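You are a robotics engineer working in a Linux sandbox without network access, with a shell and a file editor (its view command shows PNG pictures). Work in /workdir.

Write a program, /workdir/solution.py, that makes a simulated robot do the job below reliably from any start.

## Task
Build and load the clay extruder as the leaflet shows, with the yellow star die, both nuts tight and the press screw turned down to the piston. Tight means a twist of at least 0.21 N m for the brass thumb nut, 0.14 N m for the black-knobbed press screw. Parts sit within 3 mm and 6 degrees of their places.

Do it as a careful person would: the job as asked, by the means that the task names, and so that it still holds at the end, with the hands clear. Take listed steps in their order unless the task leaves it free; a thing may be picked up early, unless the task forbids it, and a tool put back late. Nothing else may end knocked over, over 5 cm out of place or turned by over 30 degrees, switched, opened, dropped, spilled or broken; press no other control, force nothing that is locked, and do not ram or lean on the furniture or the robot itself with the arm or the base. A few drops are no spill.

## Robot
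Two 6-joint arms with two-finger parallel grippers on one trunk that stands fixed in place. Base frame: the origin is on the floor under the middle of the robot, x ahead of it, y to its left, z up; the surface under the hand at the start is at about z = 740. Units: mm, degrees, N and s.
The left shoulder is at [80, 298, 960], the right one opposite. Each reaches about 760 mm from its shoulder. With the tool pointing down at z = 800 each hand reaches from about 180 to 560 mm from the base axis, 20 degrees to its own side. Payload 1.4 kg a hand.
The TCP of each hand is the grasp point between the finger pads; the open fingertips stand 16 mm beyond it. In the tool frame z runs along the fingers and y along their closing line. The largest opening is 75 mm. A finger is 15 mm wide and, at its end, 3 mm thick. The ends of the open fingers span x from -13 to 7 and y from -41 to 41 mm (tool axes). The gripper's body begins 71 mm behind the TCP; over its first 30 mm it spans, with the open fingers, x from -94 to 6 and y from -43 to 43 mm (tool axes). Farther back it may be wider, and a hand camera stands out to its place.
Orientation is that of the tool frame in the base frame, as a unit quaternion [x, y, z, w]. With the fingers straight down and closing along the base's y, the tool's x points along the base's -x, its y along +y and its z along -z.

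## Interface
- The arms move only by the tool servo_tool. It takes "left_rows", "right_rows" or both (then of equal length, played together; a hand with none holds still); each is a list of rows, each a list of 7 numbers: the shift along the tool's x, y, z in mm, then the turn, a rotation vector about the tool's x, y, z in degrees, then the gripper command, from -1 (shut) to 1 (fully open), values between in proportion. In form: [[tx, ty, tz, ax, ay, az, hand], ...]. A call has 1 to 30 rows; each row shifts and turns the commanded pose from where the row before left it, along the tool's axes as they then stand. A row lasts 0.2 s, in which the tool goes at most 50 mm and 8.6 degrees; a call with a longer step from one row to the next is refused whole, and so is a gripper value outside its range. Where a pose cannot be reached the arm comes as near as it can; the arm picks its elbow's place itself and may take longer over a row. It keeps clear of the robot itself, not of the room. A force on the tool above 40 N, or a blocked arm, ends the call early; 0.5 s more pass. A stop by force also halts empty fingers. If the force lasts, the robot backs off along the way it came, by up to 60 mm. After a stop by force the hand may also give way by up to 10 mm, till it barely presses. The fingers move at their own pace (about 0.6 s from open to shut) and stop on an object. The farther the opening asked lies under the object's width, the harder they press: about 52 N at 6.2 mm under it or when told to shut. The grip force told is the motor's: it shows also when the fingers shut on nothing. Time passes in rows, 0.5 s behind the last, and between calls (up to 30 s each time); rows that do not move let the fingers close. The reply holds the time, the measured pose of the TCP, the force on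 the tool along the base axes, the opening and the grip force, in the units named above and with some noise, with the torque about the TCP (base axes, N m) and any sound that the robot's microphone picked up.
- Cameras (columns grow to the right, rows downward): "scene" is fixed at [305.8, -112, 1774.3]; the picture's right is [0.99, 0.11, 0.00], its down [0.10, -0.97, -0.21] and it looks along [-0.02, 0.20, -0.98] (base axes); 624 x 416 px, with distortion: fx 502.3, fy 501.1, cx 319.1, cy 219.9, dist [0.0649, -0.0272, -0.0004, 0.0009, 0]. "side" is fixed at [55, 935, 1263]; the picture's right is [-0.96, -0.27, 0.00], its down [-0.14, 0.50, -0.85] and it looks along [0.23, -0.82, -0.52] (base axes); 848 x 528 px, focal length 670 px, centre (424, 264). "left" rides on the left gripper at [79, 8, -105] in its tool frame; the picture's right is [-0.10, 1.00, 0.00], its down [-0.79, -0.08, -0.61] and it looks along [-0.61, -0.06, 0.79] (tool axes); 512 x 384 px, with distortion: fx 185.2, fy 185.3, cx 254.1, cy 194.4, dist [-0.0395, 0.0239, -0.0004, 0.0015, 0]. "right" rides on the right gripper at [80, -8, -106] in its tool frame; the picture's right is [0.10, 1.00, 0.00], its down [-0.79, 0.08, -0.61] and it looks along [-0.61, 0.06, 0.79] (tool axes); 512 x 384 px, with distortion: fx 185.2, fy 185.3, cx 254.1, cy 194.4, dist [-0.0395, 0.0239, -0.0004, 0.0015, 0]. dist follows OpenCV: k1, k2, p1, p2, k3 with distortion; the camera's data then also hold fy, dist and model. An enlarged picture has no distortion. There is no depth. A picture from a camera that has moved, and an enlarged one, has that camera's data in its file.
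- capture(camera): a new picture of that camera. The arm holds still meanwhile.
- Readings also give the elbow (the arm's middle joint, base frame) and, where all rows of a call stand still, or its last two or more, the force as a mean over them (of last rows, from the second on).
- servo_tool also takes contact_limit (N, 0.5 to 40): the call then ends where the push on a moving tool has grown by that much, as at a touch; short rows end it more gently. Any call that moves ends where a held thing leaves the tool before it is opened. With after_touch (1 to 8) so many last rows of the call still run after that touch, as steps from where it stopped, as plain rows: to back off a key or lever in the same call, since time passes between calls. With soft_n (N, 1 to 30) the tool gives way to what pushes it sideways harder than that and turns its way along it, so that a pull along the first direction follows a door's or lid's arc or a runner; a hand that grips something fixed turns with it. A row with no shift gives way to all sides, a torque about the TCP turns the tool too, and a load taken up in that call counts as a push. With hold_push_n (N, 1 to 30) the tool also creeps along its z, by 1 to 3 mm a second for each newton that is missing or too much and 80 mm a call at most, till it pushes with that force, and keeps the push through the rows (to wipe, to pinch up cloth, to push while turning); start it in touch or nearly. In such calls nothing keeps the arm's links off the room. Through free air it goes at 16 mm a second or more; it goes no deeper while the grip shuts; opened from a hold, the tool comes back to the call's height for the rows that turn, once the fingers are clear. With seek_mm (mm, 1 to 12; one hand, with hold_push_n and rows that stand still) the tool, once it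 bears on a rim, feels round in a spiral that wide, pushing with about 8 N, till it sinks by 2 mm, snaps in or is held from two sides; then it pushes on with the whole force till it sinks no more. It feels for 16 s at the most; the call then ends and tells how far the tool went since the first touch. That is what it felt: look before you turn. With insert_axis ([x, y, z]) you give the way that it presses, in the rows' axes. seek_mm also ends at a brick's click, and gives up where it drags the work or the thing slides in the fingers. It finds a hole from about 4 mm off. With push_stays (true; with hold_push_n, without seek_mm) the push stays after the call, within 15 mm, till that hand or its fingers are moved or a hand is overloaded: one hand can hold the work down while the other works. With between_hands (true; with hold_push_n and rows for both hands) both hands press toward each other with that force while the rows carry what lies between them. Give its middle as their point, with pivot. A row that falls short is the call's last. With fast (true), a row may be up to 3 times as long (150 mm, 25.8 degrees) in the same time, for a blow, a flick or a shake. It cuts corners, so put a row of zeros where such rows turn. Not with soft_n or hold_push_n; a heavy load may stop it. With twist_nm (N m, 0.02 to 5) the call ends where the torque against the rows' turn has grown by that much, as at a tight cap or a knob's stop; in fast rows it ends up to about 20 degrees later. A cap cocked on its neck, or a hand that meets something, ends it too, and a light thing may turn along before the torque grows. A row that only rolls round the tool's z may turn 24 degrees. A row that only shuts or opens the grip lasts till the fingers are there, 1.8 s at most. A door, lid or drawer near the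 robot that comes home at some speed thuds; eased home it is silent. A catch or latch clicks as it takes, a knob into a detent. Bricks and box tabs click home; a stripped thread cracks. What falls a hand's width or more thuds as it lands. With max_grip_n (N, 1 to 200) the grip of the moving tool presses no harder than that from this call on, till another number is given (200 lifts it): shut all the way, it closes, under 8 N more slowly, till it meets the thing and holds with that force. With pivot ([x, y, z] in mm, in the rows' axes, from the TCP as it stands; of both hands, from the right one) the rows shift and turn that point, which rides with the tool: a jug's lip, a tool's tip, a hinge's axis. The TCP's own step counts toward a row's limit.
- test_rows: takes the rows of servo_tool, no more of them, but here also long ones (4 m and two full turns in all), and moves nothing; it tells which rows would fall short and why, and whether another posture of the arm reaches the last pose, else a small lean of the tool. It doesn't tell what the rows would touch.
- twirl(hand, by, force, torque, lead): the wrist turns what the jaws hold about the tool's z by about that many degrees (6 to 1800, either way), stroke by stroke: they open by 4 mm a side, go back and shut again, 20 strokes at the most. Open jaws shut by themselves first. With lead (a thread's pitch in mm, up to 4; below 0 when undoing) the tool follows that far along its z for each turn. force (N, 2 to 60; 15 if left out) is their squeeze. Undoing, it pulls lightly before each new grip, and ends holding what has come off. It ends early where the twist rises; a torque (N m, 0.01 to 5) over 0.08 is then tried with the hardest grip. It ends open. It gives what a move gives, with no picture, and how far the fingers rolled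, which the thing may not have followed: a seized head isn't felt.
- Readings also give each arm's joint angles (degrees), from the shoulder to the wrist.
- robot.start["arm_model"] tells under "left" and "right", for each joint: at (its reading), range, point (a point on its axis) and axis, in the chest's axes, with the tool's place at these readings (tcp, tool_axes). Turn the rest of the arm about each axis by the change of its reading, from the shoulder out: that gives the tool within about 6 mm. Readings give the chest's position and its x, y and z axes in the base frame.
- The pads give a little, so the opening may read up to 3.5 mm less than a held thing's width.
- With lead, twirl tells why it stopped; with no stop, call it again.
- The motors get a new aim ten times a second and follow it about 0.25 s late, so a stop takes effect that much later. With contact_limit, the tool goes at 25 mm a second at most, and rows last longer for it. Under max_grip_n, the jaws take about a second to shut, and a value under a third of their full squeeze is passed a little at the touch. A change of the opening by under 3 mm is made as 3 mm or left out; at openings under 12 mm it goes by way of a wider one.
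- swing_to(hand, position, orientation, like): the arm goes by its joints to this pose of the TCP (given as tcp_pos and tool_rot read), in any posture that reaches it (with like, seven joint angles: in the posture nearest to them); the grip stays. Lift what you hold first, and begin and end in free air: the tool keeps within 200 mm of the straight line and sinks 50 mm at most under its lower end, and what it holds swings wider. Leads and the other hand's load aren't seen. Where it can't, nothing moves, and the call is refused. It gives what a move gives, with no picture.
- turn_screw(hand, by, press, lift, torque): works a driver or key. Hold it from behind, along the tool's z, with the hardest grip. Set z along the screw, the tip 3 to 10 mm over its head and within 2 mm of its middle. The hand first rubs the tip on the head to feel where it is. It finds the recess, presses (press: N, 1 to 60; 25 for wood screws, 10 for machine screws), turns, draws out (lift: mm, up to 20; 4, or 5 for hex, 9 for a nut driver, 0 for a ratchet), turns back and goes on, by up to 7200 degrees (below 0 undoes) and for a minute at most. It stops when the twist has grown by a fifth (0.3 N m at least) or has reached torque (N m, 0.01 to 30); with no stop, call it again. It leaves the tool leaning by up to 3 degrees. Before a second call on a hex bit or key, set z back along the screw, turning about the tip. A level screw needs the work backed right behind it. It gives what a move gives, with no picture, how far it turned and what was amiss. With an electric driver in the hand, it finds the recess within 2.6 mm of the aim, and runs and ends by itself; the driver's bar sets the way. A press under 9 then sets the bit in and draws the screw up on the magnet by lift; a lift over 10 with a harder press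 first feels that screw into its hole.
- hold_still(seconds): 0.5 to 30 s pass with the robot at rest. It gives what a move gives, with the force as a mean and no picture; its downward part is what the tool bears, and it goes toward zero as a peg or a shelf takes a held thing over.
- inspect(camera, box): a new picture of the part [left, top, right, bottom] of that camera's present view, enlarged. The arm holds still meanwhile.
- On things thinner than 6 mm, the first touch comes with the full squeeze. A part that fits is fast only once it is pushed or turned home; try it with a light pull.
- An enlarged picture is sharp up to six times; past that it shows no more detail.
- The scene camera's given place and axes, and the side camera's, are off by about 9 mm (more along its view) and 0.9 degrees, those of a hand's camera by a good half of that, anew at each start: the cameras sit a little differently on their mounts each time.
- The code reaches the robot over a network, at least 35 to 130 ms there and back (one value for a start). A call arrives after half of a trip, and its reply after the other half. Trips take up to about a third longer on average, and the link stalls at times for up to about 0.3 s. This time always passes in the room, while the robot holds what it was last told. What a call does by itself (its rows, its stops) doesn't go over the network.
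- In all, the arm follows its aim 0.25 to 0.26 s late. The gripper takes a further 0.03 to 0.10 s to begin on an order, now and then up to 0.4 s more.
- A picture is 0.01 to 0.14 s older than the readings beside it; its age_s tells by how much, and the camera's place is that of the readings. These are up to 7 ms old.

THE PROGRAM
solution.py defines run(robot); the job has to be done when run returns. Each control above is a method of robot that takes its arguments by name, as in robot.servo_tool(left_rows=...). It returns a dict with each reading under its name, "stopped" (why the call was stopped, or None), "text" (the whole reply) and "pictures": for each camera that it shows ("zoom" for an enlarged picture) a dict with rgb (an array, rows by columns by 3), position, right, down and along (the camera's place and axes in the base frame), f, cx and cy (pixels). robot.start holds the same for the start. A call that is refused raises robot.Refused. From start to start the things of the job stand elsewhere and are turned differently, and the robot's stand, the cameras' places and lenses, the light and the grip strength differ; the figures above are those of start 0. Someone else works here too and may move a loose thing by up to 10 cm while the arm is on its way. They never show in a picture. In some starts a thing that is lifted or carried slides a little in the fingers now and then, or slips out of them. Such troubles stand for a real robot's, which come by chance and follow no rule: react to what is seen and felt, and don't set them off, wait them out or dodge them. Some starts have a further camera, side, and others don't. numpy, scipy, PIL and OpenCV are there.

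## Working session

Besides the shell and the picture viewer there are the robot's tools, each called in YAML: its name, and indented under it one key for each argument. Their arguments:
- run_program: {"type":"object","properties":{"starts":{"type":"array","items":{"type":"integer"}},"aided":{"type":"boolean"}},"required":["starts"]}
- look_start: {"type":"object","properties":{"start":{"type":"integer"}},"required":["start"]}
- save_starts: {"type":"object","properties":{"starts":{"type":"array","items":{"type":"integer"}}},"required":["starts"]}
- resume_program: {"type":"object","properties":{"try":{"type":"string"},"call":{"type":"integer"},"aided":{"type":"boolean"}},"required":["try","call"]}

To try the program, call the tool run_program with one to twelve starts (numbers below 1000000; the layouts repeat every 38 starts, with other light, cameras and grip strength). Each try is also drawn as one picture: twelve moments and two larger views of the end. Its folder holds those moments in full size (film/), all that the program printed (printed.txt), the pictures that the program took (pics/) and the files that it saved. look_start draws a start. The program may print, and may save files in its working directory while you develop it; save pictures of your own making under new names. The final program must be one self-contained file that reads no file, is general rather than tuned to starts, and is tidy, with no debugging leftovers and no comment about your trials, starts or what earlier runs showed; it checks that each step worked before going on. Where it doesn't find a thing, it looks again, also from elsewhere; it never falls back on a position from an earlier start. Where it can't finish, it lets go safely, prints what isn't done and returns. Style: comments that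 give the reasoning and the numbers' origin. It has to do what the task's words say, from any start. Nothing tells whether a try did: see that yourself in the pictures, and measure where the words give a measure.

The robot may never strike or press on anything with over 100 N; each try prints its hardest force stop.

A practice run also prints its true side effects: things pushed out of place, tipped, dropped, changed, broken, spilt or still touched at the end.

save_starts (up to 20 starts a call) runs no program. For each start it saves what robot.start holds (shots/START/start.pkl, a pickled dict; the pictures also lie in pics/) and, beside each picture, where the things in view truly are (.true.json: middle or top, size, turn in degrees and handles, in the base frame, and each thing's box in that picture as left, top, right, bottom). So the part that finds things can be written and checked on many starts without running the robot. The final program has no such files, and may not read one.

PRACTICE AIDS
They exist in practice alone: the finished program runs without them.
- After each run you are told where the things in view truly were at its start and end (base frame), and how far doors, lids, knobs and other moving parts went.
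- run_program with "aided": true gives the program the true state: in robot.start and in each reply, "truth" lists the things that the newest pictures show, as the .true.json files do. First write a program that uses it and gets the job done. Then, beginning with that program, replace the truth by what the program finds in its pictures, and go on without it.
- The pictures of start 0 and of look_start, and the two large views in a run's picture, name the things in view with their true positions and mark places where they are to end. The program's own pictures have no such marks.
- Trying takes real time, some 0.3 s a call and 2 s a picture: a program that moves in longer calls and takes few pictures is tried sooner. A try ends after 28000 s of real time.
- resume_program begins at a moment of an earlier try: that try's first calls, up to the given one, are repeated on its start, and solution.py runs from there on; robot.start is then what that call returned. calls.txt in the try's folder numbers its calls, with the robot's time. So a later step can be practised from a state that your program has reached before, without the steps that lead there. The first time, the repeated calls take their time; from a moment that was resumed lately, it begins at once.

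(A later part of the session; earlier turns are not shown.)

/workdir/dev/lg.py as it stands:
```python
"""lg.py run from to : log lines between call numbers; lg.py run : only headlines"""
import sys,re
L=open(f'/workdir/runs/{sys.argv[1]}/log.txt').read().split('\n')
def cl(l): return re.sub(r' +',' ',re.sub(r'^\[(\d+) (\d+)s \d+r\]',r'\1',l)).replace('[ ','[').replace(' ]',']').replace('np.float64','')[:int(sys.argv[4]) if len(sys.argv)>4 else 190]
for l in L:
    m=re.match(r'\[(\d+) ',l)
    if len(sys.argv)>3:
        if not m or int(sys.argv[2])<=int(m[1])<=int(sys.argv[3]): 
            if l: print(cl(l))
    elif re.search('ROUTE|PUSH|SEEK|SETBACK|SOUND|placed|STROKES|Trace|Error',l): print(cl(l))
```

run_program:
  starts: [6,44,52,49,45,38,40,43,46,50,51,53]

```text
start 6: the program ran to its end; ended at 1015 s after 735 calls; force stops 1, the hardest at 40 N; side effects: ex yoke is still touched; picture: runs/040_start6/film.png
truly, at the start (base frame, mm): white catch tile middle [393.0, 155.0, 758.0], turned -90.0 degrees; silver die holder middle [398.0, 290.0, 758.0], turned -90.0 degrees; yellow star die middle [364.0, -161.0, 758.0], turned 172.0 degrees; aluminium barrel middle [509.0, 237.0, 782.0], turned 134.0 degrees; terracotta clay slug middle [470.0, 486.0, 760.0], turned -173.0 degrees; black piston middle [418.0, 407.0, 764.0], turned -117.0 degrees; steel spacer tube middle [588.0, 230.0, 789.0], turned -90.0 degrees; steel spacer tube middle [588.0, 300.0, 789.0], turned -90.0 degrees; red yoke middle [493.0, -121.0, 759.0], turned -89.0 degrees; brass thumb nut middle [397.0, -255.0, 759.0], turned -17.0 degrees; brass thumb nut middle [551.0, -189.0, 759.0], turned 10.0 degrees; black-knobbed press screw middle [570.0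, -80.0, 767.0], turned -25.0 degrees; green strip die middle [388.0, -85.0, 758.0], turned -90.0 degrees
truly, at the end (base frame, mm): white catch tile middle [531.0, 70.0, 767.0], turned -90.0 degrees; silver die holder middle [531.0, 71.0, 800.0], turned -90.0 degrees; yellow star die middle [531.0, 72.0, 808.0], turned -134.0 degrees; aluminium barrel middle [531.0, 72.0, 836.0], turned 118.0 degrees; terracotta clay slug middle [532.0, 71.0, 835.0], turned -173.0 degrees; black piston middle [532.0, 72.0, 867.0], turned -132.0 degrees; steel spacer tube middle [532.0, 127.0, 843.0], turned -100.0 degrees; steel spacer tube middle [532.0, 13.0, 843.0], turned -121.0 degrees; red yoke middle [413.0, -197.0, 798.0], turned 135.0 degrees; brass thumb nut middle [397.0, -255.0, 759.0], turned -17.0 degrees; brass thumb nut middle [551.0, -189.0, 759.0], turned 10.0 degrees; black-knobbed press screw middle [572.0, -76.0, 767.0], turned 21.0 degrees; green strip die middle [388.0, -85.0, 758.0], turned -90.0 degrees; blue coil die middle [388.0, 75.0, 758.0], turned -90.0 degrees; extruder parts board middle [488.0, 70.0, 761.0], turned -90.0 degrees; red extruder stand middle [531.0, 71.0, 827.0], turned -90.0 degrees
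e readings are from after the stop); the commanded pose is now the measured one.
Setback with the die holder: something is in the left hand's way.
Setback with the barrel: the barrel jams.
Setback with the barrel: something is in the left hand's way.
Setback with the barrel: something is in the left hand's way.
Setback with the clay slug: the left arm was stopped: stopped in row 7 (left hand): the held thing left the tool; the commanded pose is now the measured one.
Setback with the clay slug: the left arm was stopped: stopped in row 4 (left hand): the held thing left the tool; the commanded pose is now the measured one.
Setback with the yoke: the left arm was stopped: stopped in row 4 (left hand): the arm was blocked; the commanded pose is now the measured one.
Setback with the yoke: the left arm was stopped: stopped in row 5 (left hand): the arm was blocked; the commanded pose is now the measured one.
Setback with the yoke: the left arm was stopped: stopped in row 4 (left hand): the arm was blocked; the commanded pose is now the measured one.
Setback with the yoke: the left arm was stopped: stopped in row 5 (left hand): the arm was blocked; the commanded pose is now the measured one.
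Setback with the yoke: the left arm was stopped: stopped in row 4 (left hand): the arm was blocked; the commanded pose is now the measured one.
Setback with the yoke: the left arm was stopped: stopped in row 4 (left hand): the arm was blocked; the commanded pose is now the measured one.
Setback with the yoke: the left arm was stopped: stopped in row 4 (left hand): the arm was blocked; the commanded pose is now the measured one.
Setback with the yoke: the left arm was stopped: stopped in row 5 (left hand): the arm was blocked; the commanded pose is now the measured one.
Setback with the yoke: something is in the left hand's way.
Setback with the yoke: the left arm was stopped: stopped in row 4 (left hand): the arm was blocked; the commanded pose is now the measured one.
Setback while clearing the hands: the left arm was stopped: stopped in row 4 (left hand): the arm was blocked; the commanded pose is now the measured one.
Setback while clearing the hands: the left arm was stopped: stopped in row 4 (left hand): the arm was blocked; the commanded pose is now the measured one.
Setback while clearing the hands: the left arm was stopped: stopped in row 5 (left hand): the arm was blocked; the commanded pose is now the measured one.
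Not done: yoke, thumb nut, thumb nut, press screw

start 44: the program ran to its end; ended at 757 s after 544 calls; force stops 0; side effects: ex yoke is still touched; picture: runs/040_start44/film.png
truly, at the start (base frame, mm): white catch tile middle [393.0, 155.0, 758.0], turned -90.0 degrees; silver die holder middle [398.0, 290.0, 758.0], turned -90.0 degrees; yellow star die middle [364.0, -161.0, 758.0], turned 172.0 degrees; aluminium barrel middle [509.0, 237.0, 782.0], turned 134.0 degrees; terracotta clay slug middle [470.0, 486.0, 760.0], turned -173.0 degrees; black piston middle [418.0, 407.0, 764.0], turned -117.0 degrees; steel spacer tube middle [588.0, 230.0, 789.0], turned -90.0 degrees; steel spacer tube middle [588.0, 300.0, 789.0], turned -90.0 degrees; red yoke middle [493.0, -121.0, 759.0], turned -89.0 degrees; brass thumb nut middle [397.0, -255.0, 759.0], turned -17.0 degrees; brass thumb nut middle [551.0, -189.0, 759.0], turned 10.0 degrees; black-knobbed press screw middle [570.0, -80.0, 767.0], turned -25.0 degrees; green strip die middle [388.0, -85.0, 758.0], turned -90.0 degrees; blue coil die middle [388.0, 75.0, 758.0], turned -90.0 degrees; extruder parts board middle [488.0, 70.0, 761.0], turned -90.0 degrees; red extruder stand middle [533.0, 70.0, 827.0], turned -90.0 degrees
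truly, at the end (base frame, mm): white catch tile middle [533.0, 71.0, 767.0], turned -90.0 degrees; silver die holder middle [532.0, 71.0, 800.0], turned -90.0 degrees; yellow star die middle [531.0, 70.0, 808.0], turned -132.0 degrees; aluminium barrel middle [532.0, 70.0, 836.0], turned 148.0 degrees; terracotta clay slug middle [531.0, 71.0, 835.0], turned -125.0 degrees; black piston middle [532.0, 70.0, 867.0], turned -161.0 degrees; steel spacer tube middle [533.0, 127.0, 843.0], turned -105.0 degrees; steel spacer tube middle [533.0, 14.0, 843.0], turned -120.0 degrees; red yoke middle [413.0, -193.0, 797.0], turned 136.0 degrees; brass thumb nut middle [397.0, -255.0, 759.0], turned -17.0 degrees; brass thumb nut middle [551.0, -189.0, 759.0], turned 10.0 degrees; black-knobbed press screw middle [573.0, -75.0, 767.0], turned 21.0 degrees; green strip die middle [388.0, -85.0, 758.0], turned -90.0 degrees; extruder parts board middle [488.0, 70.0, 761.0], turned -90.0 degrees; blue coil die middle [388.0, 75.0, 758.0], turned -90.0 degrees; red extruder stand middle [533.0, 70.0, 827.0], turned -90.0 degrees
Setback with the barrel: a pose is out of reach.
Setback with the barrel: a pose is out of reach.
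Setback with the clay slug: the left arm was stopped: stopped in row 4 (left hand): the held thing left the tool; the commanded pose is now the measured one.
Setback with the clay slug: the left arm was stopped: stopped in row 1 (left hand): the held thing left the tool; the commanded pose is now the measured one.
Setback with the yoke: the left arm was stopped: stopped in row 8 (left hand): the arm was blocked; the commanded pose is now the measured one.
Setback with the yoke: the left arm was stopped: stopped in row 7 (left hand): the arm was blocked; the commanded pose is now the measured one.
Setback with the yoke: the left arm was stopped: stopped in row 1 (left hand): the held thing left the tool; the commanded pose is now the measured one.
Setback with the yoke: the left arm was stopped: stopped in row 9 (left hand): the arm was blocked; the commanded pose is now the measured one.
Setback with the yoke: the left arm was stopped: stopped in row 4 (left hand): the arm was blocked; the commanded pose is now the measured one.
Setback with the yoke: the left arm was stopped: stopped in row 2 (left hand): the arm was blocked; the commanded pose is now the measured one.
Setback with the yoke: the left arm was stopped: stopped in row 4 (left hand): the arm was blocked; the commanded pose is now the measured one.
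Setback with the yoke: something is in the left hand's way.
Setback with the yoke: the left arm was stopped: stopped in row 4 (left hand): the arm was blocked; the commanded pose is now the measured one.
Setback with the yoke: the left arm was stopped: stopped in row 5 (left hand): the arm was blocked; the commanded pose is now the measured one.
Setback while clearing the hands: the left arm was stopped: stopped in row 4 (left hand): the arm was blocked; the commanded pose is now the measured one.
Setback while clearing the hands: the left arm was stopped: stopped in row 4 (left hand): the arm was blocked; the commanded pose is now the measured one.
Setback while clearing the hands: the left arm was stopped: stopped in row 5 (left hand): the arm was blocked; the commanded pose is now the measured one.
Not done: yoke, thumb nut, thumb nut, press screw

start 52: the program ran to its end; ended at 1756 s after 1020 calls; force stops 0; side effects: none; picture: runs/040_start52/film.png
truly, at the start (base frame, mm): white catch tile middle [407.0, 223.0, 758.0], turned -37.0 degrees; silver die holder middle [396.0, 386.0, 758.0], turned 105.0 degrees; yellow star die middle [424.0, 34.0, 758.0], turned -144.0 degrees; aluminium barrel middle [493.0, 285.0, 782.0], turned -90.0 degrees; terracotta clay slug middle [486.0, 546.0, 759.0], turned -175.0 degrees; black piston middle [664.0, 388.0, 752.0], turned -65.0 degrees; steel spacer tube middle [588.0, 280.0, 789.0], turned -90.0 degrees; steel spacer tube middle [588.0, 350.0, 789.0], turned -90.0 degrees; red yoke middle [473.0, -95.0, 759.0], turned -90.0 degrees; brass thumb nut middle [556.0, -156.0, 759.0], turned 55.0 degrees; brass thumb nut middle [421.0, -175.0, 759.0], turned 5.0 degrees; black-knobbed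 press screw middle [689.0, -95.0, 755.0], turned -100.0 degrees; blue coil die middle [388.0, 125.0, 758.0], turned -90.0 degrees; extruder parts board middle [488.0, 120.0, 761.0], turned -90.0 degrees; red extruder stand middle [533.0, 120.0, 827.0], turned -90.0 degrees; green strip die middle [388.0, -35.0, 758.0], turned -90.0 degrees
truly, at the end (base frame, mm): white catch tile middle [531.0, 119.0, 769.0], turned -2.0 degrees; silver die holder middle [531.0, 119.0, 800.0], turned 89.0 degrees; yellow star die middle [531.0, 120.0, 808.0], turned -115.0 degrees; aluminium barrel middle [531.0, 119.0, 836.0], turned -92.0 degrees; terracotta clay slug middle [532.0, 119.0, 835.0], turned -138.0 degrees; black piston middle [532.0, 119.0, 867.0], turned -95.0 degrees; steel spacer tube middle [533.0, 175.0, 843.0], turned -106.0 degrees; steel spacer tube middle [531.0, 61.0, 843.0], turned -121.0 degrees; red yoke middle [532.0, 118.0, 888.0], turned -91.0 degrees; brass thumb nut middle [533.0, 176.0, 898.0], turned 40.0 degrees; brass thumb nut middle [531.0, 62.0, 898.0], turned 28.0 degrees; black-knobbed press screw middle [532.0, 118.0, 915.0], turned -145.0 degrees
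Setback with the white tile: the white tile does not sit right.
Setback with the yellow star die: the yellow star die is not where it was.
Setback with the yellow star die: the yellow star die is not where it was.
Setback with the yellow star die: the yellow star die is not where it was.
Setback with the yellow star die: the yellow star die is not where it was.

start 49: the program ran to its end; ended at 1667 s after 987 calls; force stops 0; side effects: none; picture: runs/040_start49/film.png
truly, at the start (base frame, mm): white catch tile middle [376.0, 158.0, 758.0], turned 167.0 degrees; silver die holder middle [417.0, 456.0, 757.0], turned 9.0 degrees; yellow star die middle [531.0, -73.0, 758.0], turned 25.0 degrees; aluminium barrel middle [443.0, 235.0, 782.0], turned -90.0 degrees; terracotta clay slug middle [400.0, 323.0, 772.0], turned -169.0 degrees; black piston middle [555.0, 373.0, 764.0], turned 84.0 degrees; steel spacer tube middle [538.0, 230.0, 789.0], turned -90.0 degrees; steel spacer tube middle [538.0, 300.0, 789.0], turned -90.0 degrees; red yoke middle [423.0, -145.0, 759.0], turned -90.0 degrees; brass thumb nut middle [345.0, -289.0, 759.0], turned -121.0 degrees; brass thumb nut middle [516.0, -207.0, 759.0], turned 144.0 degrees; black-knobbed press screw middle [572.0, 129.0, 767.0], turned -122.0 degrees; green strip die middle [338.0, -85.0, 758.0], turned -90.0 degrees; blue coil die middle [338.0, 75.0, 758.0], turned -90.0 degrees; extruder parts board middle [438.0, 70.0, 761.0], turned -90.0 degrees; red extruder stand middle [483.0, 70.0, 827.0], turned -90.0 degrees
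truly, at the end (base frame, mm): white catch tile middle [480.0, 70.0, 767.0], turned -180.0 degrees; silver die holder middle [480.0, 69.0, 800.0], turned -90.0 degrees; yellow star die middle [480.0, 69.0, 808.0], turned -50.0 degrees; aluminium barrel middle [480.0, 69.0, 836.0], turned -134.0 degrees; terracotta clay slug middle [481.0, 70.0, 835.0], turned 160.0 degrees; black piston middle [480.0, 70.0, 867.0], turned 54.0 degrees; steel spacer tube middle [480.0, 127.0, 843.0], turned -99.0 degrees; steel spacer tube middle [481.0, 12.0, 843.0], turned -119.0 degrees; red yoke middle [480.0, 69.0, 888.0], turned -90.0 degrees; brass thumb nut middle [480.0, 13.0, 898.0], turned -135.0 degrees; brass thumb nut middle [480.0, 127.0, 898.0], turned 169.0 degrees; black-knobbed press screw middle [480.0, 69.0, 915.0], turned -109.0 degrees
Setback with the press screw: the left arm was stopped: stopped in row 4 (left hand): the held thing left the tool; the commanded pose is now the measured one.

start 45: the program ran to its end; ended at 1767 s after 1085 calls; force stops 0; side effects: none; picture: runs/040_start45/film.png
truly, at the start (base frame, mm): white catch tile middle [393.0, 155.0, 758.0], turned -90.0 degrees; silver die holder middle [398.0, 327.0, 758.0], turned -111.0 degrees; yellow star die middle [388.0, -5.0, 758.0], turned -90.0 degrees; aluminium barrel middle [520.0, 246.0, 782.0], turned 107.0 degrees; terracotta clay slug middle [386.0, 492.0, 759.0], turned 4.0 degrees; black piston middle [615.0, 406.0, 764.0], turned -115.0 degrees; steel spacer tube middle [588.0, 230.0, 789.0], turned -90.0 degrees; steel spacer tube middle [588.0, 300.0, 789.0], turned -90.0 degrees; red yoke middle [453.0, -150.0, 759.0], turned 87.0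 degrees; brass thumb nut middle [388.0, -170.0, 759.0], turned -90.0 degrees; brass thumb nut middle [545.0, -250.0, 759.0], turned -36.0 degrees; black-knobbed press screw middle [631.0, -140.0, 767.0], turned 92.0 degrees; green strip die middle [388.0, -85.0, 758.0], turned -90.0 degrees; blue coil die middle [388.0, 75.0, 758.0], turned -90.0 degrees; extruder parts board middle [488.0, 70.0, 761.0], turned -90.0 degrees; red extruder stand middle [533.0, 70.0, 827.0], turned -90.0 degrees
truly, at the end (base frame, mm): white catch tile middle [532.0, 69.0, 767.0], turned -90.0 degrees; silver die holder middle [531.0, 70.0, 800.0], turned 90.0 degrees; yellow star die middle [531.0, 70.0, 808.0], turned -60.0 degrees; aluminium barrel middle [531.0, 70.0, 836.0], turned 107.0 degrees; terracotta clay slug middle [532.0, 70.0, 835.0], turned -72.0 degrees; black piston middle [531.0, 70.0, 867.0], turned -160.0 degrees; steel spacer tube middle [532.0, 127.0, 843.0], turned -86.0 degrees; steel spacer tube middle [531.0, 13.0, 843.0], turned -119.0 degrees; red yoke middle [532.0, 70.0, 888.0], turned 90.0 degrees; brass thumb nut middle [532.0, 127.0, 898.0], turned -40.0 degrees; brass thumb nut middle [532.0, 13.0, 898.0], turned -29.0 degrees; black-knobbed press screw middle [532.0, 70.0, 915.0], turned -162.0 degrees
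Setback with the yellow star die: the yellow star die is not where it was.
Setback with the spacer: the spacer slid off its seat.
Setback with the press screw: the right arm was stopped: stopped in row 4 (right hand): the held thing left the tool; the commanded pose is now the measured one.

start 38: the program ran to its end; ended at 1766 s after 1038 calls; force stops 0; side effects: none; picture: runs/040_start38/film.png
truly, at the start (base frame, mm): white catch tile middle [243.0, 205.0, 758.0], turned -90.0 degrees; silver die holder middle [262.0, 478.0, 758.0], turned 166.0 degrees; yellow star die middle [477.0, 147.0, 758.0], turned -162.0 degrees; aluminium barrel middle [343.0, 285.0, 782.0], turned -90.0 degrees; terracotta clay slug middle [258.0, 340.0, 772.0], turned -169.0 degrees; black piston middle [421.0, 391.0, 764.0], turned -174.0 degrees; steel spacer tube middle [438.0, 280.0, 789.0], turned -90.0 degrees; steel spacer tube middle [438.0, 350.0, 789.0], turned -90.0 degrees; red yoke middle [354.0, -65.0, 759.0], turned 97.0 degrees; brass thumb nut middle [291.0, -203.0, 759.0], turned 71.0 degrees; brass thumb nut middle [465.0, -135.0, 759.0], turned -75.0 degrees; black-knobbed press screw middle [529.0, -16.0, 755.0], turned -2.0 degrees; green strip die middle [238.0, -35.0, 758.0], turned -90.0 degrees; blue coil die middle [238.0, 125.0, 758.0], turned -90.0 degrees; extruder parts board middle [338.0, 120.0, 761.0], turned -90.0 degrees; red extruder stand middle [383.0, 120.0, 827.0], turned -90.0 degrees
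truly, at the end (base frame, mm): white catch tile middle [383.0, 123.0, 767.0], turned 0.0 degrees; silver die holder middle [382.0, 124.0, 800.0], turned 90.0 degrees; yellow star die middle [383.0, 123.0, 808.0], turned -176.0 degrees; aluminium barrel middle [383.0, 123.0, 836.0], turned -165.0 degrees; terracotta clay slug middle [382.0, 123.0, 835.0], turned -169.0 degrees; black piston middle [383.0, 123.0, 867.0], turned 95.0 degrees; steel spacer tube middle [383.0, 179.0, 843.0], turned -131.0 degrees; steel spacer tube middle [383.0, 65.0, 843.0], turned -142.0 degrees; red yoke middle [383.0, 123.0, 888.0], turned 90.0 degrees; brass thumb nut middle [383.0, 66.0, 898.0], turned 96.0 degrees; brass thumb nut middle [383.0, 180.0, 898.0], turned -43.0 degrees; black-knobbed press screw middle [383.0, 123.0, 915.0], turned 2.0 degrees
Setback with the spacer: the spacer does not come into a good grip.
Setback with the spacer: the spacer does not come into a good grip.

start 40: the program ran to its end; ended at 1625 s after 970 calls; force stops 0; side effects: none; picture: runs/040_start40/film.png
truly, at the start (base frame, mm): white catch tile middle [326.0, 220.0, 758.0], turned -178.0 degrees; silver die holder middle [318.0, 410.0, 758.0], turned 109.0 degrees; yellow star die middle [338.0, 45.0, 758.0], turned -90.0 degrees; aluminium barrel middle [443.0, 285.0, 782.0], turned -90.0 degrees; terracotta clay slug middle [572.0, 452.0, 772.0], turned 71.0 degrees; black piston middle [418.0, 406.0, 764.0], turned -176.0 degrees; steel spacer tube middle [538.0, 280.0, 789.0], turned -90.0 degrees; steel spacer tube middle [538.0, 350.0, 789.0], turned -90.0 degrees; red yoke middle [409.0, -56.0, 759.0], turned -77.0 degrees; brass thumb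 nut middle [309.0, -259.0, 759.0], turned -140.0 degrees; brass thumb nut middle [303.0, -125.0, 759.0], turned 165.0 degrees; black-knobbed press screw middle [493.0, -118.0, 767.0], turned 98.0 degrees; green strip die middle [338.0, -35.0, 758.0], turned -90.0 degrees; blue coil die middle [338.0, 125.0, 758.0], turned -90.0 degrees; extruder parts board middle [438.0, 120.0, 761.0], turned -90.0 degrees; red extruder stand middle [483.0, 120.0, 827.0], turned -90.0 degrees
truly, at the end (base frame, mm): white catch tile middle [481.0, 121.0, 767.0], turned 179.0 degrees; silver die holder middle [481.0, 121.0, 800.0], turned -91.0 degrees; yellow star die middle [481.0, 121.0, 808.0], turned -67.0 degrees; aluminium barrel middle [481.0, 121.0, 836.0], turned -165.0 degrees; terracotta clay slug middle [482.0, 121.0, 835.0], turned 26.0 degrees; black piston middle [481.0, 122.0, 867.0], turned 138.0 degrees; steel spacer tube middle [483.0, 178.0, 843.0], turned -106.0 degrees; steel spacer tube middle [480.0, 64.0, 843.0], turned -121.0 degrees; red yoke middle [480.0, 122.0, 888.0], turned -91.0 degrees; brass thumb nut middle [480.0, 65.0, 898.0], turned -104.0 degrees; brass thumb nut middle [482.0, 178.0, 898.0], turned -154.0 degrees; black-knobbed press screw middle [480.0, 122.0, 915.0], turned -148.0 degrees
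Setback with the yellow star die: the yellow star die is not where it was.

start 43: the program ran to its end; ended at 355 s after 281 calls; force stops 0; side effects: none; picture: runs/040_start43/film.png
truly, at the start (base frame, mm): white catch tile middle [378.0, 155.0, 758.0], turned 1.0 degrees; silver die holder middle [377.0, 359.0, 758.0], turned 140.0 degrees; yellow star die middle [411.0, -5.0, 758.0], turned 28.0 degrees; aluminium barrel middle [449.0, 237.0, 782.0], turned 89.0 degrees; terracotta clay slug middle [495.0, 389.0, 772.0], turned 52.0 degrees; black piston middle [490.0, 489.0, 752.0], turned -173.0 degrees; steel spacer tube middle [588.0, 230.0, 789.0], turned -90.0 degrees; steel spacer tube middle [588.0, 300.0, 789.0], turned -90.0 degrees; red yoke middle [505.0, -114.0, 759.0], turned 93.0 degrees; brass thumb nut middle [566.0, -242.0, 759.0], turned 137.0 degrees; brass thumb nut middle [621.0, -193.0, 759.0], turned -83.0 degrees; black-knobbed press screw middle [607.0, -64.0, 767.0], turned -85.0 degrees; blue coil die middle [388.0, 75.0, 758.0], turned -90.0 degrees; extruder parts board middle [488.0, 70.0, 761.0], turned -90.0 degrees; red extruder stand middle [533.0, 70.0, 827.0], turned -90.0 degrees; green strip die middle [388.0, -85.0, 758.0], turned -90.0 degrees
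truly, at the end (base frame, mm): white catch tile middle [529.0, 76.0, 767.0], turned -1.0 degrees; silver die holder middle [530.0, 77.0, 800.0], turned 89.0 degrees; yellow star die middle [411.0, -5.0, 758.0], turned 28.0 degrees; aluminium barrel middle [449.0, 237.0, 782.0], turned 89.0 degrees; terracotta clay slug middle [495.0, 389.0, 772.0], turned 52.0 degrees; black piston middle [490.0, 489.0, 752.0], turned -173.0 degrees; steel spacer tube middle [588.0, 230.0, 789.0], turned -90.0 degrees; steel spacer tube middle [588.0, 300.0, 789.0], turned -90.0 degrees; red yoke middle [505.0, -114.0, 759.0], turned 93.0 degrees; brass thumb nut middle [566.0, -242.0, 759.0], turned 137.0 degrees; brass thumb nut middle [621.0, -193.0, 759.0], turned -83.0 degrees; black-knobbed press screw middle [605.0, -64.0, 767.0], turned -117.0 degrees
Setback with the die holder: the die holder jams.
Setback with the die holder: something is in the left hand's way.
Setback with the die holder: the die holder is not where it was.
Setback with the die holder: no hand gets at the die holder.
Setback with the die holder: no hand gets at the die holder.
Setback with the die holder: no hand gets at the die holder.
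Setback with the die holder: no hand gets at the die holder.
Setback with the die holder: no hand gets at the die holder.
Setback with the die holder: no hand gets at the die holder.
Setback with the die holder: no hand gets at the die holder.
Not done: die holder, yellow star die, barrel, clay slug, piston, spacer, spacer, yoke, thumb nut, thumb nut, press screw

start 46: the program ran to its end; ended at 1698 s after 1026 calls; force stops 0; side effects: none; picture: runs/040_start46/film.png
truly, at the start (base frame, mm): white catch tile middle [293.0, 155.0, 758.0], turned -90.0 degrees; silver die holder middle [506.0, 417.0, 758.0], turned 90.0 degrees; yellow star die middle [288.0, -5.0, 758.0], turned -90.0 degrees; aluminium barrel middle [393.0, 235.0, 782.0], turned -90.0 degrees; terracotta clay slug middle [316.0, 283.0, 772.0], turned -40.0 degrees; black piston middle [422.0, 390.0, 764.0], turned -45.0 degrees; steel spacer tube middle [488.0, 230.0, 789.0], turned -90.0 degrees; steel spacer tube middle [488.0, 300.0, 789.0], turned -90.0 degrees; red yoke middle [373.0, -145.0, 759.0], turned -90.0 degrees; brass thumb nut middle [535.0, -200.0, 759.0], turned -71.0 degrees; brass thumb nut middle [470.0, -227.0, 759.0], turned -116.0 degrees; black-knobbed press screw middle [471.0, -67.0, 767.0], turned 170.0 degrees; green strip die middle [288.0, -85.0, 758.0], turned -90.0 degrees; blue coil die middle [288.0, 75.0, 758.0], turned -90.0 degrees; extruder parts board middle [388.0, 70.0, 761.0], turned -90.0 degrees; red extruder stand middle [433.0, 70.0, 827.0], turned -90.0 degrees
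truly, at the end (base frame, mm): white catch tile middle [431.0, 70.0, 767.0], turned -1.0 degrees; silver die holder middle [432.0, 70.0, 800.0], turned -91.0 degrees; yellow star die middle [432.0, 71.0, 808.0], turned -32.0 degrees; aluminium barrel middle [432.0, 70.0, 836.0], turned 177.0 degrees; terracotta clay slug middle [433.0, 69.0, 835.0], turned -68.0 degrees; black piston middle [432.0, 70.0, 867.0], turned -88.0 degrees; steel spacer tube middle [433.0, 127.0, 843.0], turned -99.0 degrees; steel spacer tube middle [431.0, 13.0, 843.0], turned -136.0 degrees; red yoke middle [432.0, 69.0, 888.0], turned -91.0 degrees; brass thumb nut middle [433.0, 127.0, 898.0], turned -45.0 degrees; brass thumb nut middle [431.0, 13.0, 898.0], turned -87.0 degrees; black-knobbed press screw middle [432.0, 69.0, 915.0], turned 176.0 degrees
Setback with the barrel: the left arm was stopped: stopped in row 4 (left hand): the held thing left the tool; the commanded pose is now the measured one.

start 50: the program ran to its end; ended at 1607 s after 953 calls; force stops 0; side effects: none; picture: runs/040_start50/film.png
truly, at the start (base frame, mm): white catch tile middle [270.0, 164.0, 758.0], turned -81.0 degrees; silver die holder middle [272.0, 284.0, 758.0], turned 123.0 degrees; yellow star die middle [288.0, -5.0, 758.0], turned -90.0 degrees; aluminium barrel middle [393.0, 235.0, 782.0], turned -90.0 degrees; terracotta clay slug middle [429.0, 493.0, 760.0], turned 160.0 degrees; black piston middle [375.0, 377.0, 764.0], turned -163.0 degrees; steel spacer tube middle [488.0, 230.0, 789.0], turned -90.0 degrees; steel spacer tube middle [488.0, 300.0, 789.0], turned -90.0 degrees; red yoke middle [373.0, -145.0, 759.0], turned -90.0 degrees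; brass thumb nut middle [458.0, -206.0, 759.0], turned -162.0 degrees; brass thumb nut middle [257.0, -301.0, 759.0], turned 69.0 degrees; black-knobbed press screw middle [513.0, 162.0, 767.0], turned 114.0 degrees; green strip die middle [288.0, -85.0, 758.0], turned -90.0 degrees; blue coil die middle [288.0, 75.0, 758.0], turned -90.0 degrees; extruder parts board middle [388.0, 70.0, 761.0], turned -90.0 degrees; red extruder stand middle [433.0, 70.0, 827.0], turned -90.0 degrees
truly, at the end (base frame, mm): white catch tile middle [432.0, 70.0, 767.0], turned 0.0 degrees; silver die holder middle [431.0, 70.0, 800.0], turned 90.0 degrees; yellow star die middle [431.0, 70.0, 808.0], turned -45.0 degrees; aluminium barrel middle [430.0, 70.0, 836.0], turned -149.0 degrees; terracotta clay slug middle [430.0, 70.0, 835.0], turned 98.0 degrees; black piston middle [431.0, 70.0, 867.0], turned 152.0 degrees; steel spacer tube middle [432.0, 127.0, 843.0], turned -120.0 degrees; steel spacer tube middle [431.0, 13.0, 843.0], turned -136.0 degrees; red yoke middle [431.0, 71.0, 888.0], turned -90.0 degrees; brass thumb nut middle [432.0, 127.0, 898.0], turned -133.0 degrees; brass thumb nut middle [432.0, 13.0, 898.0], turned -174.0 degrees; black-knobbed press screw middle [431.0, 71.0, 915.0], turned 168.0 degrees

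start 51: the program ran to its end; ended at 1646 s after 928 calls; force stops 0; side effects: none; picture: runs/040_start51/film.png
truly, at the start (base frame, mm): white catch tile middle [293.0, 105.0, 758.0], turned -90.0 degrees; silver die holder middle [486.0, 350.0, 758.0], turned -64.0 degrees; yellow star die middle [288.0, -55.0, 758.0], turned -90.0 degrees; aluminium barrel middle [420.0, 188.0, 782.0], turned -62.0 degrees; terracotta clay slug middle [360.0, 264.0, 772.0], turned -15.0 degrees; black piston middle [225.0, 221.0, 759.0], turned -133.0 degrees; steel spacer tube middle [488.0, 180.0, 789.0], turned -90.0 degrees; steel spacer tube middle [488.0, 250.0, 789.0], turned -90.0 degrees; red yoke middle [373.0, -195.0, 759.0], turned -90.0 degrees; brass thumb nut middle [267.0, -337.0, 759.0], turned 126.0 degrees; brass thumb nut middle [335.0, -301.0, 759.0], turned 3.0 degrees; black-knobbed press screw middle [444.0, -123.0, 767.0], turned 1.0 degrees; green strip die middle [288.0, -135.0, 758.0], turned -90.0 degrees; blue coil die middle [288.0, 25.0, 758.0], turned -90.0 degrees; extruder parts board middle [388.0, 20.0, 761.0], turned -90.0 degrees; red extruder stand middle [433.0, 20.0, 827.0], turned -90.0 degrees
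truly, at the end (base frame, mm): white catch tile middle [432.0, 21.0, 767.0], turned -1.0 degrees; silver die holder middle [432.0, 21.0, 800.0], turned -91.0 degrees; yellow star die middle [433.0, 20.0, 808.0], turned -29.0 degrees; aluminium barrel middle [433.0, 20.0, 836.0], turned -107.0 degrees; terracotta clay slug middle [433.0, 19.0, 835.0], turned -39.0 degrees; black piston middle [434.0, 21.0, 867.0], turned -52.0 degrees; steel spacer tube middle [433.0, 76.0, 843.0], turned -99.0 degrees; steel spacer tube middle [432.0, -37.0, 843.0], turned -136.0 degrees; red yoke middle [432.0, 19.0, 888.0], turned -90.0 degrees; brass thumb nut middle [432.0, -37.0, 898.0], turned -147.0 degrees; brass thumb nut middle [433.0, 77.0, 898.0], turned 64.0 degrees; black-knobbed press screw middle [432.0, 19.0, 915.0], turned 136.0 degrees

start 53: the program ran to its end; ended at 2002 s after 1167 calls; force stops 0; side effects: none; picture: runs/040_start53/film.png
truly, at the start (base frame, mm): white catch tile middle [260.0, 88.0, 758.0], turned -89.0 degrees; silver die holder middle [275.0, 349.0, 758.0], turned -76.0 degrees; yellow star die middle [337.0, -61.0, 758.0], turned -62.0 degrees; aluminium barrel middle [355.0, 194.0, 782.0], turned -157.0 degrees; terracotta clay slug middle [377.0, 446.0, 760.0], turned -79.0 degrees; black piston middle [395.0, 377.0, 764.0], turned -130.0 degrees; steel spacer tube middle [488.0, 180.0, 789.0], turned -90.0 degrees; steel spacer tube middle [488.0, 250.0, 789.0], turned -90.0 degrees; red yoke middle [373.0, -195.0, 759.0], turned -90.0 degrees; brass thumb nut middle [312.0, -295.0, 759.0], turned 157.0 degrees; brass thumb nut middle [553.0, -234.0, 754.0], turned 96.0 degrees; black-knobbed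 press screw middle [472.0, -106.0, 767.0], turned 138.0 degrees; green strip die middle [288.0, -135.0, 758.0], turned -90.0 degrees; blue coil die middle [288.0, 25.0, 758.0], turned -90.0 degrees; extruder parts board middle [388.0, 20.0, 761.0], turned -90.0 degrees; red extruder stand middle [433.0, 20.0, 827.0], turned -90.0 degrees
truly, at the end (base frame, mm): white catch tile middle [432.0, 21.0, 767.0], turned -2.0 degrees; silver die holder middle [431.0, 22.0, 800.0], turned -91.0 degrees; yellow star die middle [432.0, 21.0, 808.0], turned -19.0 degrees; aluminium barrel middle [432.0, 20.0, 836.0], turned 158.0 degrees; terracotta clay slug middle [432.0, 20.0, 835.0], turned -141.0 degrees; black piston middle [432.0, 20.0, 867.0], turned -176.0 degrees; steel spacer tube middle [433.0, 78.0, 843.0], turned -100.0 degrees; steel spacer tube middle [430.0, -36.0, 843.0], turned -136.0 degrees; red yoke middle [431.0, 21.0, 888.0], turned -91.0 degrees; brass thumb nut middle [433.0, 78.0, 898.0], turned -116.0 degrees; brass thumb nut middle [430.0, -36.0, 898.0], turned -33.0 degrees; black-knobbed press screw middle [431.0, 21.0, 915.0], turned 122.0 degrees
Setback with the thumb nut: the thumb nut is not to be seen.
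Setback with the thumb nut: the fingers missed the thumb nut.
Setback with the thumb nut: the fingers missed the thumb nut.
Setback with the thumb nut: the fingers missed the thumb nut.
Setback with the thumb nut: the thumb nut is not where it was.
Setback with the thumb nut: the thumb nut is not where it was.
Setback with the thumb nut: the right hand is caught.
```

```bash
cd /workdir; python3 dev/lg.py 040_start44 | cut -c1-170
```

```text
66 ROUTE white tile left 4.98 50 [-3.83 0. 21.42 0. -22.5 0.] [-3.83 0. 31.42] True
106 placed white tile 54.0 0.68 151.2 [-0.06 0.33 0.37 0.02 0.07 -0.02]
123 ROUTE die holder left 5.08 58 [-1. 0. 18.95 0. -30. 0.] [0.25 1.42 60.54] True
165 placed die holder 71.6 0.73 380.8 [0.37 0.93 0.73 0.66 -0.08 179.78]
170 ROUTE yellow star die left 4.75 46 [-3.83 0. 23.12 0. -22.5 0.] [-1.68 -0.54 71.94] True
210 placed yellow star die 52.2 0.68 160.4 [0.57 0.43 -0.16 -0.2 -0.16 0.3]
215 ROUTE barrel left 1.5 55 [-3.83 0. 51.92 0. -22.5 0.] [-2.39 2.47 105.51] True
231 SETBACK a pose is out of reach
232 SETBACK a pose is out of reach
253 ROUTE barrel left 2.11 55 [-5. 0. 51.75 0. -30. 0.] [4.38 -3.77 111.62] True
289 placed barrel 67.0 0.79 368.8 [-0.64 -0.51 -0.5 -0.11 0.22 -0.17]
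294 ROUTE clay slug left 4.35 38 [-3.83 0. 40.92 0. -22.5 0.] [-3.78 2.13 133.29] True
302 SETBACK the left arm was stopped: stopped in row 4 (left hand): the held thing left the tool; the commanded pose is now the measured one
303 SETBACK the left arm was stopped: stopped in row 1 (left hand): the held thing left the tool; the commanded pose is now the measured one
317 ROUTE clay slug left 8.72 38 [-8.66 0. 37.49 0. -60. 0.] [-7.97 4.54 129.86] True
352 placed clay slug 51.1 0 0 [-0.09 -0.22 0.11 0.07 0.1 -30.08]
355 ROUTE piston left 4.27 38.6 [-3.83 0. 30.42 0. -22.5 0.] [-4.02 2.86 132.94] True
389 placed piston 51.1 0.58 156.4 [-0.8 -0.74 0.69 0.06 -0.37 -29.69]
392 ROUTE spacer left 1.91 15.6 [-3.83 0. 64.92 0. -22.5 0.] [-3.06 57.04 118.18] True
430 placed spacer 28.1 0.71 176.0 [-0.48 0.02 1.1 -0.13 0.08 -15.22]
435 ROUTE spacer left 2.65 15.6 [-5. 0. 64.75 0. -30. 0.] [-3.99 -54.12 117.93] True
469 placed spacer 28.1 0.62 176.0 [-0.52 0.24 1.22 -0.24 -0.23 -29.53]
474 ROUTE yoke right 0.93 36 [-0. 0. 17.7 0. -0. 0.] [-120. -270. 17.7] False
496 ROUTE yoke left 8.76 36 [-25. 0. 18.75 0. -30. 0.] [-0.37 23.72 146.82] True
506 SETBACK the left arm was stopped: stopped in row 8 (left hand): the arm was blocked; the commanded pose is now the measured one
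507 SETBACK the left arm was stopped: stopped in row 7 (left hand): the arm was blocked; the commanded pose is now the measured one
508 SETBACK the left arm was stopped: stopped in row 1 (left hand): the held thing left the tool; the commanded pose is now the measured one
523 ROUTE yoke left 9.83 36 [13.91 0. 18.29 0. -37.5 0.] [-0.56 -15.19 146.33] True
531 SETBACK the left arm was stopped: stopped in row 9 (left hand): the arm was blocked; the commanded pose is now the measured one
533 SETBACK the left arm was stopped: stopped in row 4 (left hand): the arm was blocked; the commanded pose is now the measured one
535 SETBACK the left arm was stopped: stopped in row 2 (left hand): the arm was blocked; the commanded pose is now the measured one
536 SETBACK the left arm was stopped: stopped in row 4 (left hand): the arm was blocked; the commanded pose is now the measured one
539 SETBACK something is in the left hand's way
540 SETBACK the left arm was stopped: stopped in row 4 (left hand): the arm was blocked; the commanded pose is now the measured one
541 SETBACK the left arm was stopped: stopped in row 5 (left hand): the arm was blocked; the commanded pose is now the measured one
```

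```bash
cd /workdir; python3 dev/lg.py 040_start6 | cut -c1-170 | head -50
```

```text
66 ROUTE white tile left 4.97 50 [-3.83 0. 21.42 0. -22.5 0.] [-3.83 0. 31.42] True
105 placed white tile 52.8 0.66 151.2 [-0.43 -0.08 -0.13 -0.16 0.08 0.18]
122 ROUTE die holder left 5.13 58 [-1. 0. 18.95 0. -30. 0.] [0.82 0.14 62.17] True
193 SETBACK the die holder jams
202 SETBACK something is in the left hand's way
203 SETBACK the left arm was stopped: stopped in row 23 (left hand): the force on the tool passed its limit at 40 N (the readings are from after the stop); the commanded 
209 SETBACK something is in the left hand's way
233 ROUTE die holder left 9.09 58 [-1. 0. 18.95 0. -30. 0.] [-0.29 0.78 61.64] True
274 placed die holder 70.6 0.75 376.0 [-1.29 -0.57 -0.21 0.51 0.13 179.85]
279 ROUTE yellow star die left 4.71 46 [-3.83 0. 23.12 0. -22.5 0.] [-3.88 -0.68 73.67] True
318 placed yellow star die 50.2 0.68 150.6 [-1.07 0.33 0.58 0.16 -0.03 0.16]
323 ROUTE barrel left 1.42 55 [-3.83 0. 51.92 0. -22.5 0.] [-2.85 4.08 105.99] True
384 SETBACK the barrel jams
395 SETBACK something is in the left hand's way
418 ROUTE barrel left 2.09 55 [-5. 0. 51.75 0. -30. 0.] [3.19 -5.33 110.26] True
419 SETBACK something is in the left hand's way
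436 ROUTE barrel left 2.23 55 [-5. 0. 51.75 0. -30. 0.] [3.19 -5.33 110.26] True
475 placed barrel 68.0 0.77 368.8 [0.54 0.82 -0. -0.21 0.22 -0.07]
480 ROUTE clay slug left 4.34 38 [-3.83 0. 40.92 0. -22.5 0.] [-5.71 0.46 133.65] True
491 SETBACK the left arm was stopped: stopped in row 7 (left hand): the held thing left the tool; the commanded pose is now the measured one
505 ROUTE clay slug left 4.56 38 [-3.83 0. 40.92 0. -22.5 0.] [-6.23 -1.45 133.65] True
513 SETBACK the left arm was stopped: stopped in row 4 (left hand): the held thing left the tool; the commanded pose is now the measured one
527 ROUTE clay slug left 4.68 38 [-3.83 0. 40.92 0. -22.5 0.] [-6.23 -1.45 133.65] True
563 placed clay slug 50.2 0.42 70.0 [0.7 0.05 -0.19 0.09 -1.05 0.05]
567 ROUTE piston left 4.43 38.6 [-3.83 0. 30.42 0. -22.5 0.] [-6.53 -0.28 133.28] True
599 placed piston 50.8 0.66 157.8 [-0. 1.43 0.51 -0.35 -0.05 0.02]
602 ROUTE spacer left 1.91 15.6 [-3.83 0. 64.92 0. -22.5 0.] [-4.36 56.35 119.73] True
636 placed spacer 29.0 0.61 174.0 [0.08 -0.37 0.7 -0.14 0.29 -14.93]
641 ROUTE spacer left 2.64 15.6 [-5. 0. 64.75 0. -30. 0.] [-6.42 -55.34 119.21] True
673 placed spacer 29.0 0.63 176.0 [0.23 -0.17 1.35 -0.2 -0.58 -29.74]
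678 ROUTE yoke right 0.9 36 [-0. 0. 17.7 0. -0. 0.] [-120. -270. 17.7] False
706 ROUTE yoke left 8.66 36 [-25. 0. 18.75 0. -30. 0.] [-1.08 24.54 147.24] True
721 SETBACK the left arm was stopped: stopped in row 4 (left hand): the arm was blocked; the commanded pose is now the measured one
722 SETBACK the left arm was stopped: stopped in row 5 (left hand): the arm was blocked; the commanded pose is now the measured one
723 SETBACK the left arm was stopped: stopped in row 4 (left hand): the arm was blocked; the commanded pose is now the measured one
724 SETBACK the left arm was stopped: stopped in row 5 (left hand): the arm was blocked; the commanded pose is now the measured one
725 SETBACK the left arm was stopped: stopped in row 4 (left hand): the arm was blocked; the commanded pose is now the measured one
726 SETBACK the left arm was stopped: stopped in row 4 (left hand): the arm was blocked; the commanded pose is now the measured one
727 SETBACK the left arm was stopped: stopped in row 4 (left hand): the arm was blocked; the commanded pose is now the measured one
728 SETBACK the left arm was stopped: stopped in row 5 (left hand): the arm was blocked; the commanded pose is now the measured one
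731 SETBACK something is in the left hand's way
732 SETBACK the left arm was stopped: stopped in row 4 (left hand): the arm was blocked; the commanded pose is now the measured one
```

```bash
cd /workdir; python3 dev/lg.py 040_start44 215 254 170 | grep -v change; python3 dev/lg.py 040_start44 294 318 170 | grep -v change;  python3 dev/lg.py 040_start6 480 540 170 | grep -v "change\|SURVEY"; python3 dev/lg.py 036_start6 | cut -c1-120
```

```text
215 ROUTE barrel left 1.5 55 [-3.83 0. 51.92 0. -22.5 0.] [-2.39 2.47 105.51] True
217 measure barrel 0.75 176.0 [0.39 -0.48 -0.71] 0.15
218 settled 0 [-0.29 -0.97 -1.58 0.01 0.12 -0.14]
223 settled 2 [-0.15 -0.11 -1.07 0.16 -0.09 0.01]
224 gripped 55 54.0 [0.53 -0.12 0.94 -0.16 -0.08 0.05]
229 hand 54.0 0.76 0.76 [-0.44 0.22 0.19 -0.28 0.01 0.15] choice 0 [0.76, 0.76] foot [-0.44 0.51 0.19]
231 stand 0.4 572.1 [10.34 -3.75 5.65 -0.05 -0.48 0.13]
231 seat [10.27 -4.02 5.92 -0.13 -0.48 -0.13] off [0.33 0.15]
231 SETBACK a pose is out of reach
232 SETBACK a pose is out of reach
234 hand 54.0 0.81 0.81 [-0.5 0.22 0.22 -0.26 0.09 0.14] choice 0 [0.81, 0.81] foot [0.02 -0.03 0.01]
253 SURVEY [('yoke', array([-40., -191., 0.]), 0), ('spacer', array([55., 160., 0.]), 0), ('spacer', array([55., 230., 0.]), 0), ('clay slug', array([-63., 417., -12.]), 
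253 ROUTE barrel left 2.11 55 [-5. 0. 51.75 0. -30. 0.] [4.38 -3.77 111.62] True
294 ROUTE clay slug left 4.35 38 [-3.83 0. 40.92 0. -22.5 0.] [-3.78 2.13 133.29] True
296 measure clay slug 0.56 110.2 [0.2 1. 0.17] 0.11
297 settled 0 [-1.66 0.57 -0.77 -0.09 0.27 -0.17]
299 settled 0 [0.67 0.03 -0.6 0.02 -0.27 -0.04]
300 gripped 38 37.4 [-0.39 -0.02 0.81 0.01 -0.27 0.04]
302 TEXT stopped in row 4 (left hand): the held thing left the tool; the commanded pose is now the measured one
302 SETBACK the left arm was stopped: stopped in row 4 (left hand): the held thing left the tool; the commanded pose is now the measured one
303 SETBACK the left arm was stopped: stopped in row 1 (left hand): the held thing left the tool; the commanded pose is now the measured one
317 SURVEY [('yoke', array([-40., -191., 0.]), 0), ('spacer', array([55., 160., 0.]), 0), ('spacer', array([55., 230., 0.]), 0), ('piston', array([-116., 338., 0.]), 0), 
317 ROUTE clay slug left 8.72 38 [-8.66 0. 37.49 0. -60. 0.] [-7.97 4.54 129.86] True
480 ROUTE clay slug left 4.34 38 [-3.83 0. 40.92 0. -22.5 0.] [-5.71 0.46 133.65] True
482 measure clay slug 0.68 107.4 [-1.84 -0.56 -0.17] 0.09
483 settled 0 [-0.18 1.15 0.12 0.11 0.21 0.07]
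486 settled 1 [1.08 -1.04 0.64 0.03 -0.07 -0.15]
487 gripped 38 37.6 [-1.16 -1.12 -0.21 0.03 -0.07 0.15]
491 TEXT stopped in row 7 (left hand): the held thing left the tool; the commanded pose is now the measured one
491 SETBACK the left arm was stopped: stopped in row 7 (left hand): the held thing left the tool; the commanded pose is now the measured one
505 ROUTE clay slug left 4.56 38 [-3.83 0. 40.92 0. -22.5 0.] [-6.23 -1.45 133.65] True
507 measure clay slug 0.67 108.8 [-1.43 -0.28 -0.36] 0.05
508 settled 0 [0.37 1.46 -0.41 0.3 -0.11 -0.16]
510 settled 0 [0.25 -1.24 -0.61 0.23 0.11 0.06]
511 gripped 38 37.3 [-0.04 -1.23 0.69 -0.23 0.11 0.03]
513 SETBACK the left arm was stopped: stopped in row 4 (left hand): the held thing left the tool; the commanded pose is now the measured one
527 ROUTE clay slug left 4.68 38 [-3.83 0. 40.92 0. -22.5 0.] [-6.23 -1.45 133.65] True
529 measure clay slug 0.6 108.8 [-1.13 -0.3 -0.32] 0.22
531 settled 1 [-0.47 0.22 1.34 0.09 0.3 -0.05]
535 settled 2 [0.2 0.03 0.63 0.01 -0.18 -0.04]
536 gripped 38 37.0 [-0.38 0.13 -0.52 -0.08 -0.15 0.08]
66 ROUTE white tile left 4.97 50 [-3.83 0. 21.42 0. -22.5 0.] [-3.83 0. 31.42] True
105 placed white tile 52.8 0.7 151.2 [-0.13 -0.22 0.02 -0.01 -0.28 -0.14]
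122 ROUTE die holder left 5.07 58 [-1. 0. 18.95 0. -30. 0.] [-0.1 0.1 61.2] True
165 placed die holder 71.6 0.76 390.0 [1.71 -0.5 0.56 0.06 -0.14 179.84]
170 ROUTE yellow star die left 4.74 46 [-3.83 0. 23.12 0. -22.5 0.] [-2.24 -2.29 72.48] True
211 placed yellow star die 51.2 0.69 164.6 [0.67 0.79 0.04 -0.08 -0.41 0.15]
216 ROUTE barrel left 1.72 55 [-3.83 0. 51.92 0. -22.5 0.] [-1.16 3.67 106.52] True
258 placed barrel 67.0 0.76 368.8 [-0.12 0.71 -0.58 -0.17 -0.05 -60.05]
263 ROUTE clay slug left 4.39 38 [-3.83 0. 40.92 0. -22.5 0.] [-2.26 1.54 133.68] True
299 placed clay slug 50.2 0.52 70.0 [0.41 -1.62 0.53 -0.06 -0.99 -29.71]
303 ROUTE piston left 4.29 38.6 [-3.83 0. 30.42 0. -22.5 0.] [-2.45 1.99 132.8] True
337 placed piston 51.8 0.56 154.4 [-0.49 0.39 -0.01 0.07 -0.28 -30.31]
340 ROUTE spacer left 1.91 15.6 [-3.83 0. 64.92 0. -22.5 0.] [-2.75 57.49 119.11] True
377 placed spacer 28.1 0.66 176.0 [-0.04 -0.26 0.98 -0.28 0.29 -15.05]
382 ROUTE spacer left 2.68 15.6 [-5. 0. 64.75 0. -30. 0.] [-4.03 -53.92 119.15] True
415 placed spacer 29.0 0.65 176.0 [0.01 -0.21 0.71 -0.19 0.04 -29.89]
420 ROUTE yoke right 0.57 36 [-0. 0. 17.7 0. -0. 0.] [-120. -270. 17.7] False
443 ROUTE yoke left 3.21 36 [-25. 0. 18.75 0. -30. 0.] [0.68 25.16 147.23] True
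458 SETBACK the left arm was stopped: stopped in row 8 (left hand): the arm was blocked; the commanded pose is now the m
459 SETBACK the left arm was stopped: stopped in row 8 (left hand): the arm was blocked; the commanded pose is now the m
460 SETBACK the left arm was stopped: stopped in row 5 (left hand): the arm was blocked; the commanded pose is now the m
461 SETBACK the left arm was stopped: stopped in row 4 (left hand): the arm was blocked; the commanded pose is now the m
462 SETBACK the left arm was stopped: stopped in row 5 (left hand): the arm was blocked; the commanded pose is now the m
463 SETBACK something is in the left hand's way
466 SETBACK something is in the left hand's way
469 SETBACK something is in the left hand's way
472 SETBACK something is in the left hand's way
473 SETBACK something is in the left hand's way
```

```bash
cd /workdir; sed -n '298,306p' runs/040_start44/calls.txt | cut -c1-260; sed -n '486,494p;510,516p' runs/040_start6/calls.txt | cut -c1-260; grep -n "SURVEY" runs/040_start6/log.txt | sed 's/array//g; s/ \+/ /g' | grep -o "^[0-9]*:\[[0-9]*\|'clay slug', ([^)]*), [0-9]*" | tr '\n' ' '; ls runs/040_start44/fits | grep "^023[01].*jpg"; ls runs/040_start44/pics | sed -n '1,3p'
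```

```text
298 407.6 s servo_tool
299 409.1 s servo_tool
300 411.1 s servo_tool
301 412.9 s servo_tool
302 415.5 s servo_tool
303 416.1 s servo_tool
304 417.1 s servo_tool
305 418.1 s servo_tool
306 421.6 s servo_tool
486 672.6 s servo_tool
487 674.9 s servo_tool
488 676.5 s servo_tool
489 677.9 s servo_tool
490 679.4 s servo_tool
491 682.6 s servo_tool
492 683.7 s servo_tool
493 684.7 s servo_tool
494 688.5 s servo_tool
510 698.8 s servo_tool
511 700.8 s servo_tool
512 702.4 s servo_tool
513 704.5 s servo_tool
514 705.5 s servo_tool
515 706.5 s servo_tool
516 710.0 s servo_tool
2:[15 'clay slug', ([-63., 416., -12.]), 1 82:[122 'clay slug', ([-63., 416., -12.]), 1 163:[233 'clay slug', ([-63., 416., -12.]), 1 301:[418 'clay slug', ([-63., 416., -12.]), 1 314:[436 'clay slug', ([-63., 416., -12.]), 1 361:[505 'clay slug', ([-40., 484., -12.]), 1 375:[527 'clay slug', ([-34., 476., -12.]), 1 0231_61_other.jpg
0231_62_other.jpg
0231_63_stand.jpg
0231_64_die.jpg
000_left.json
000_left.png
000_right.json
```

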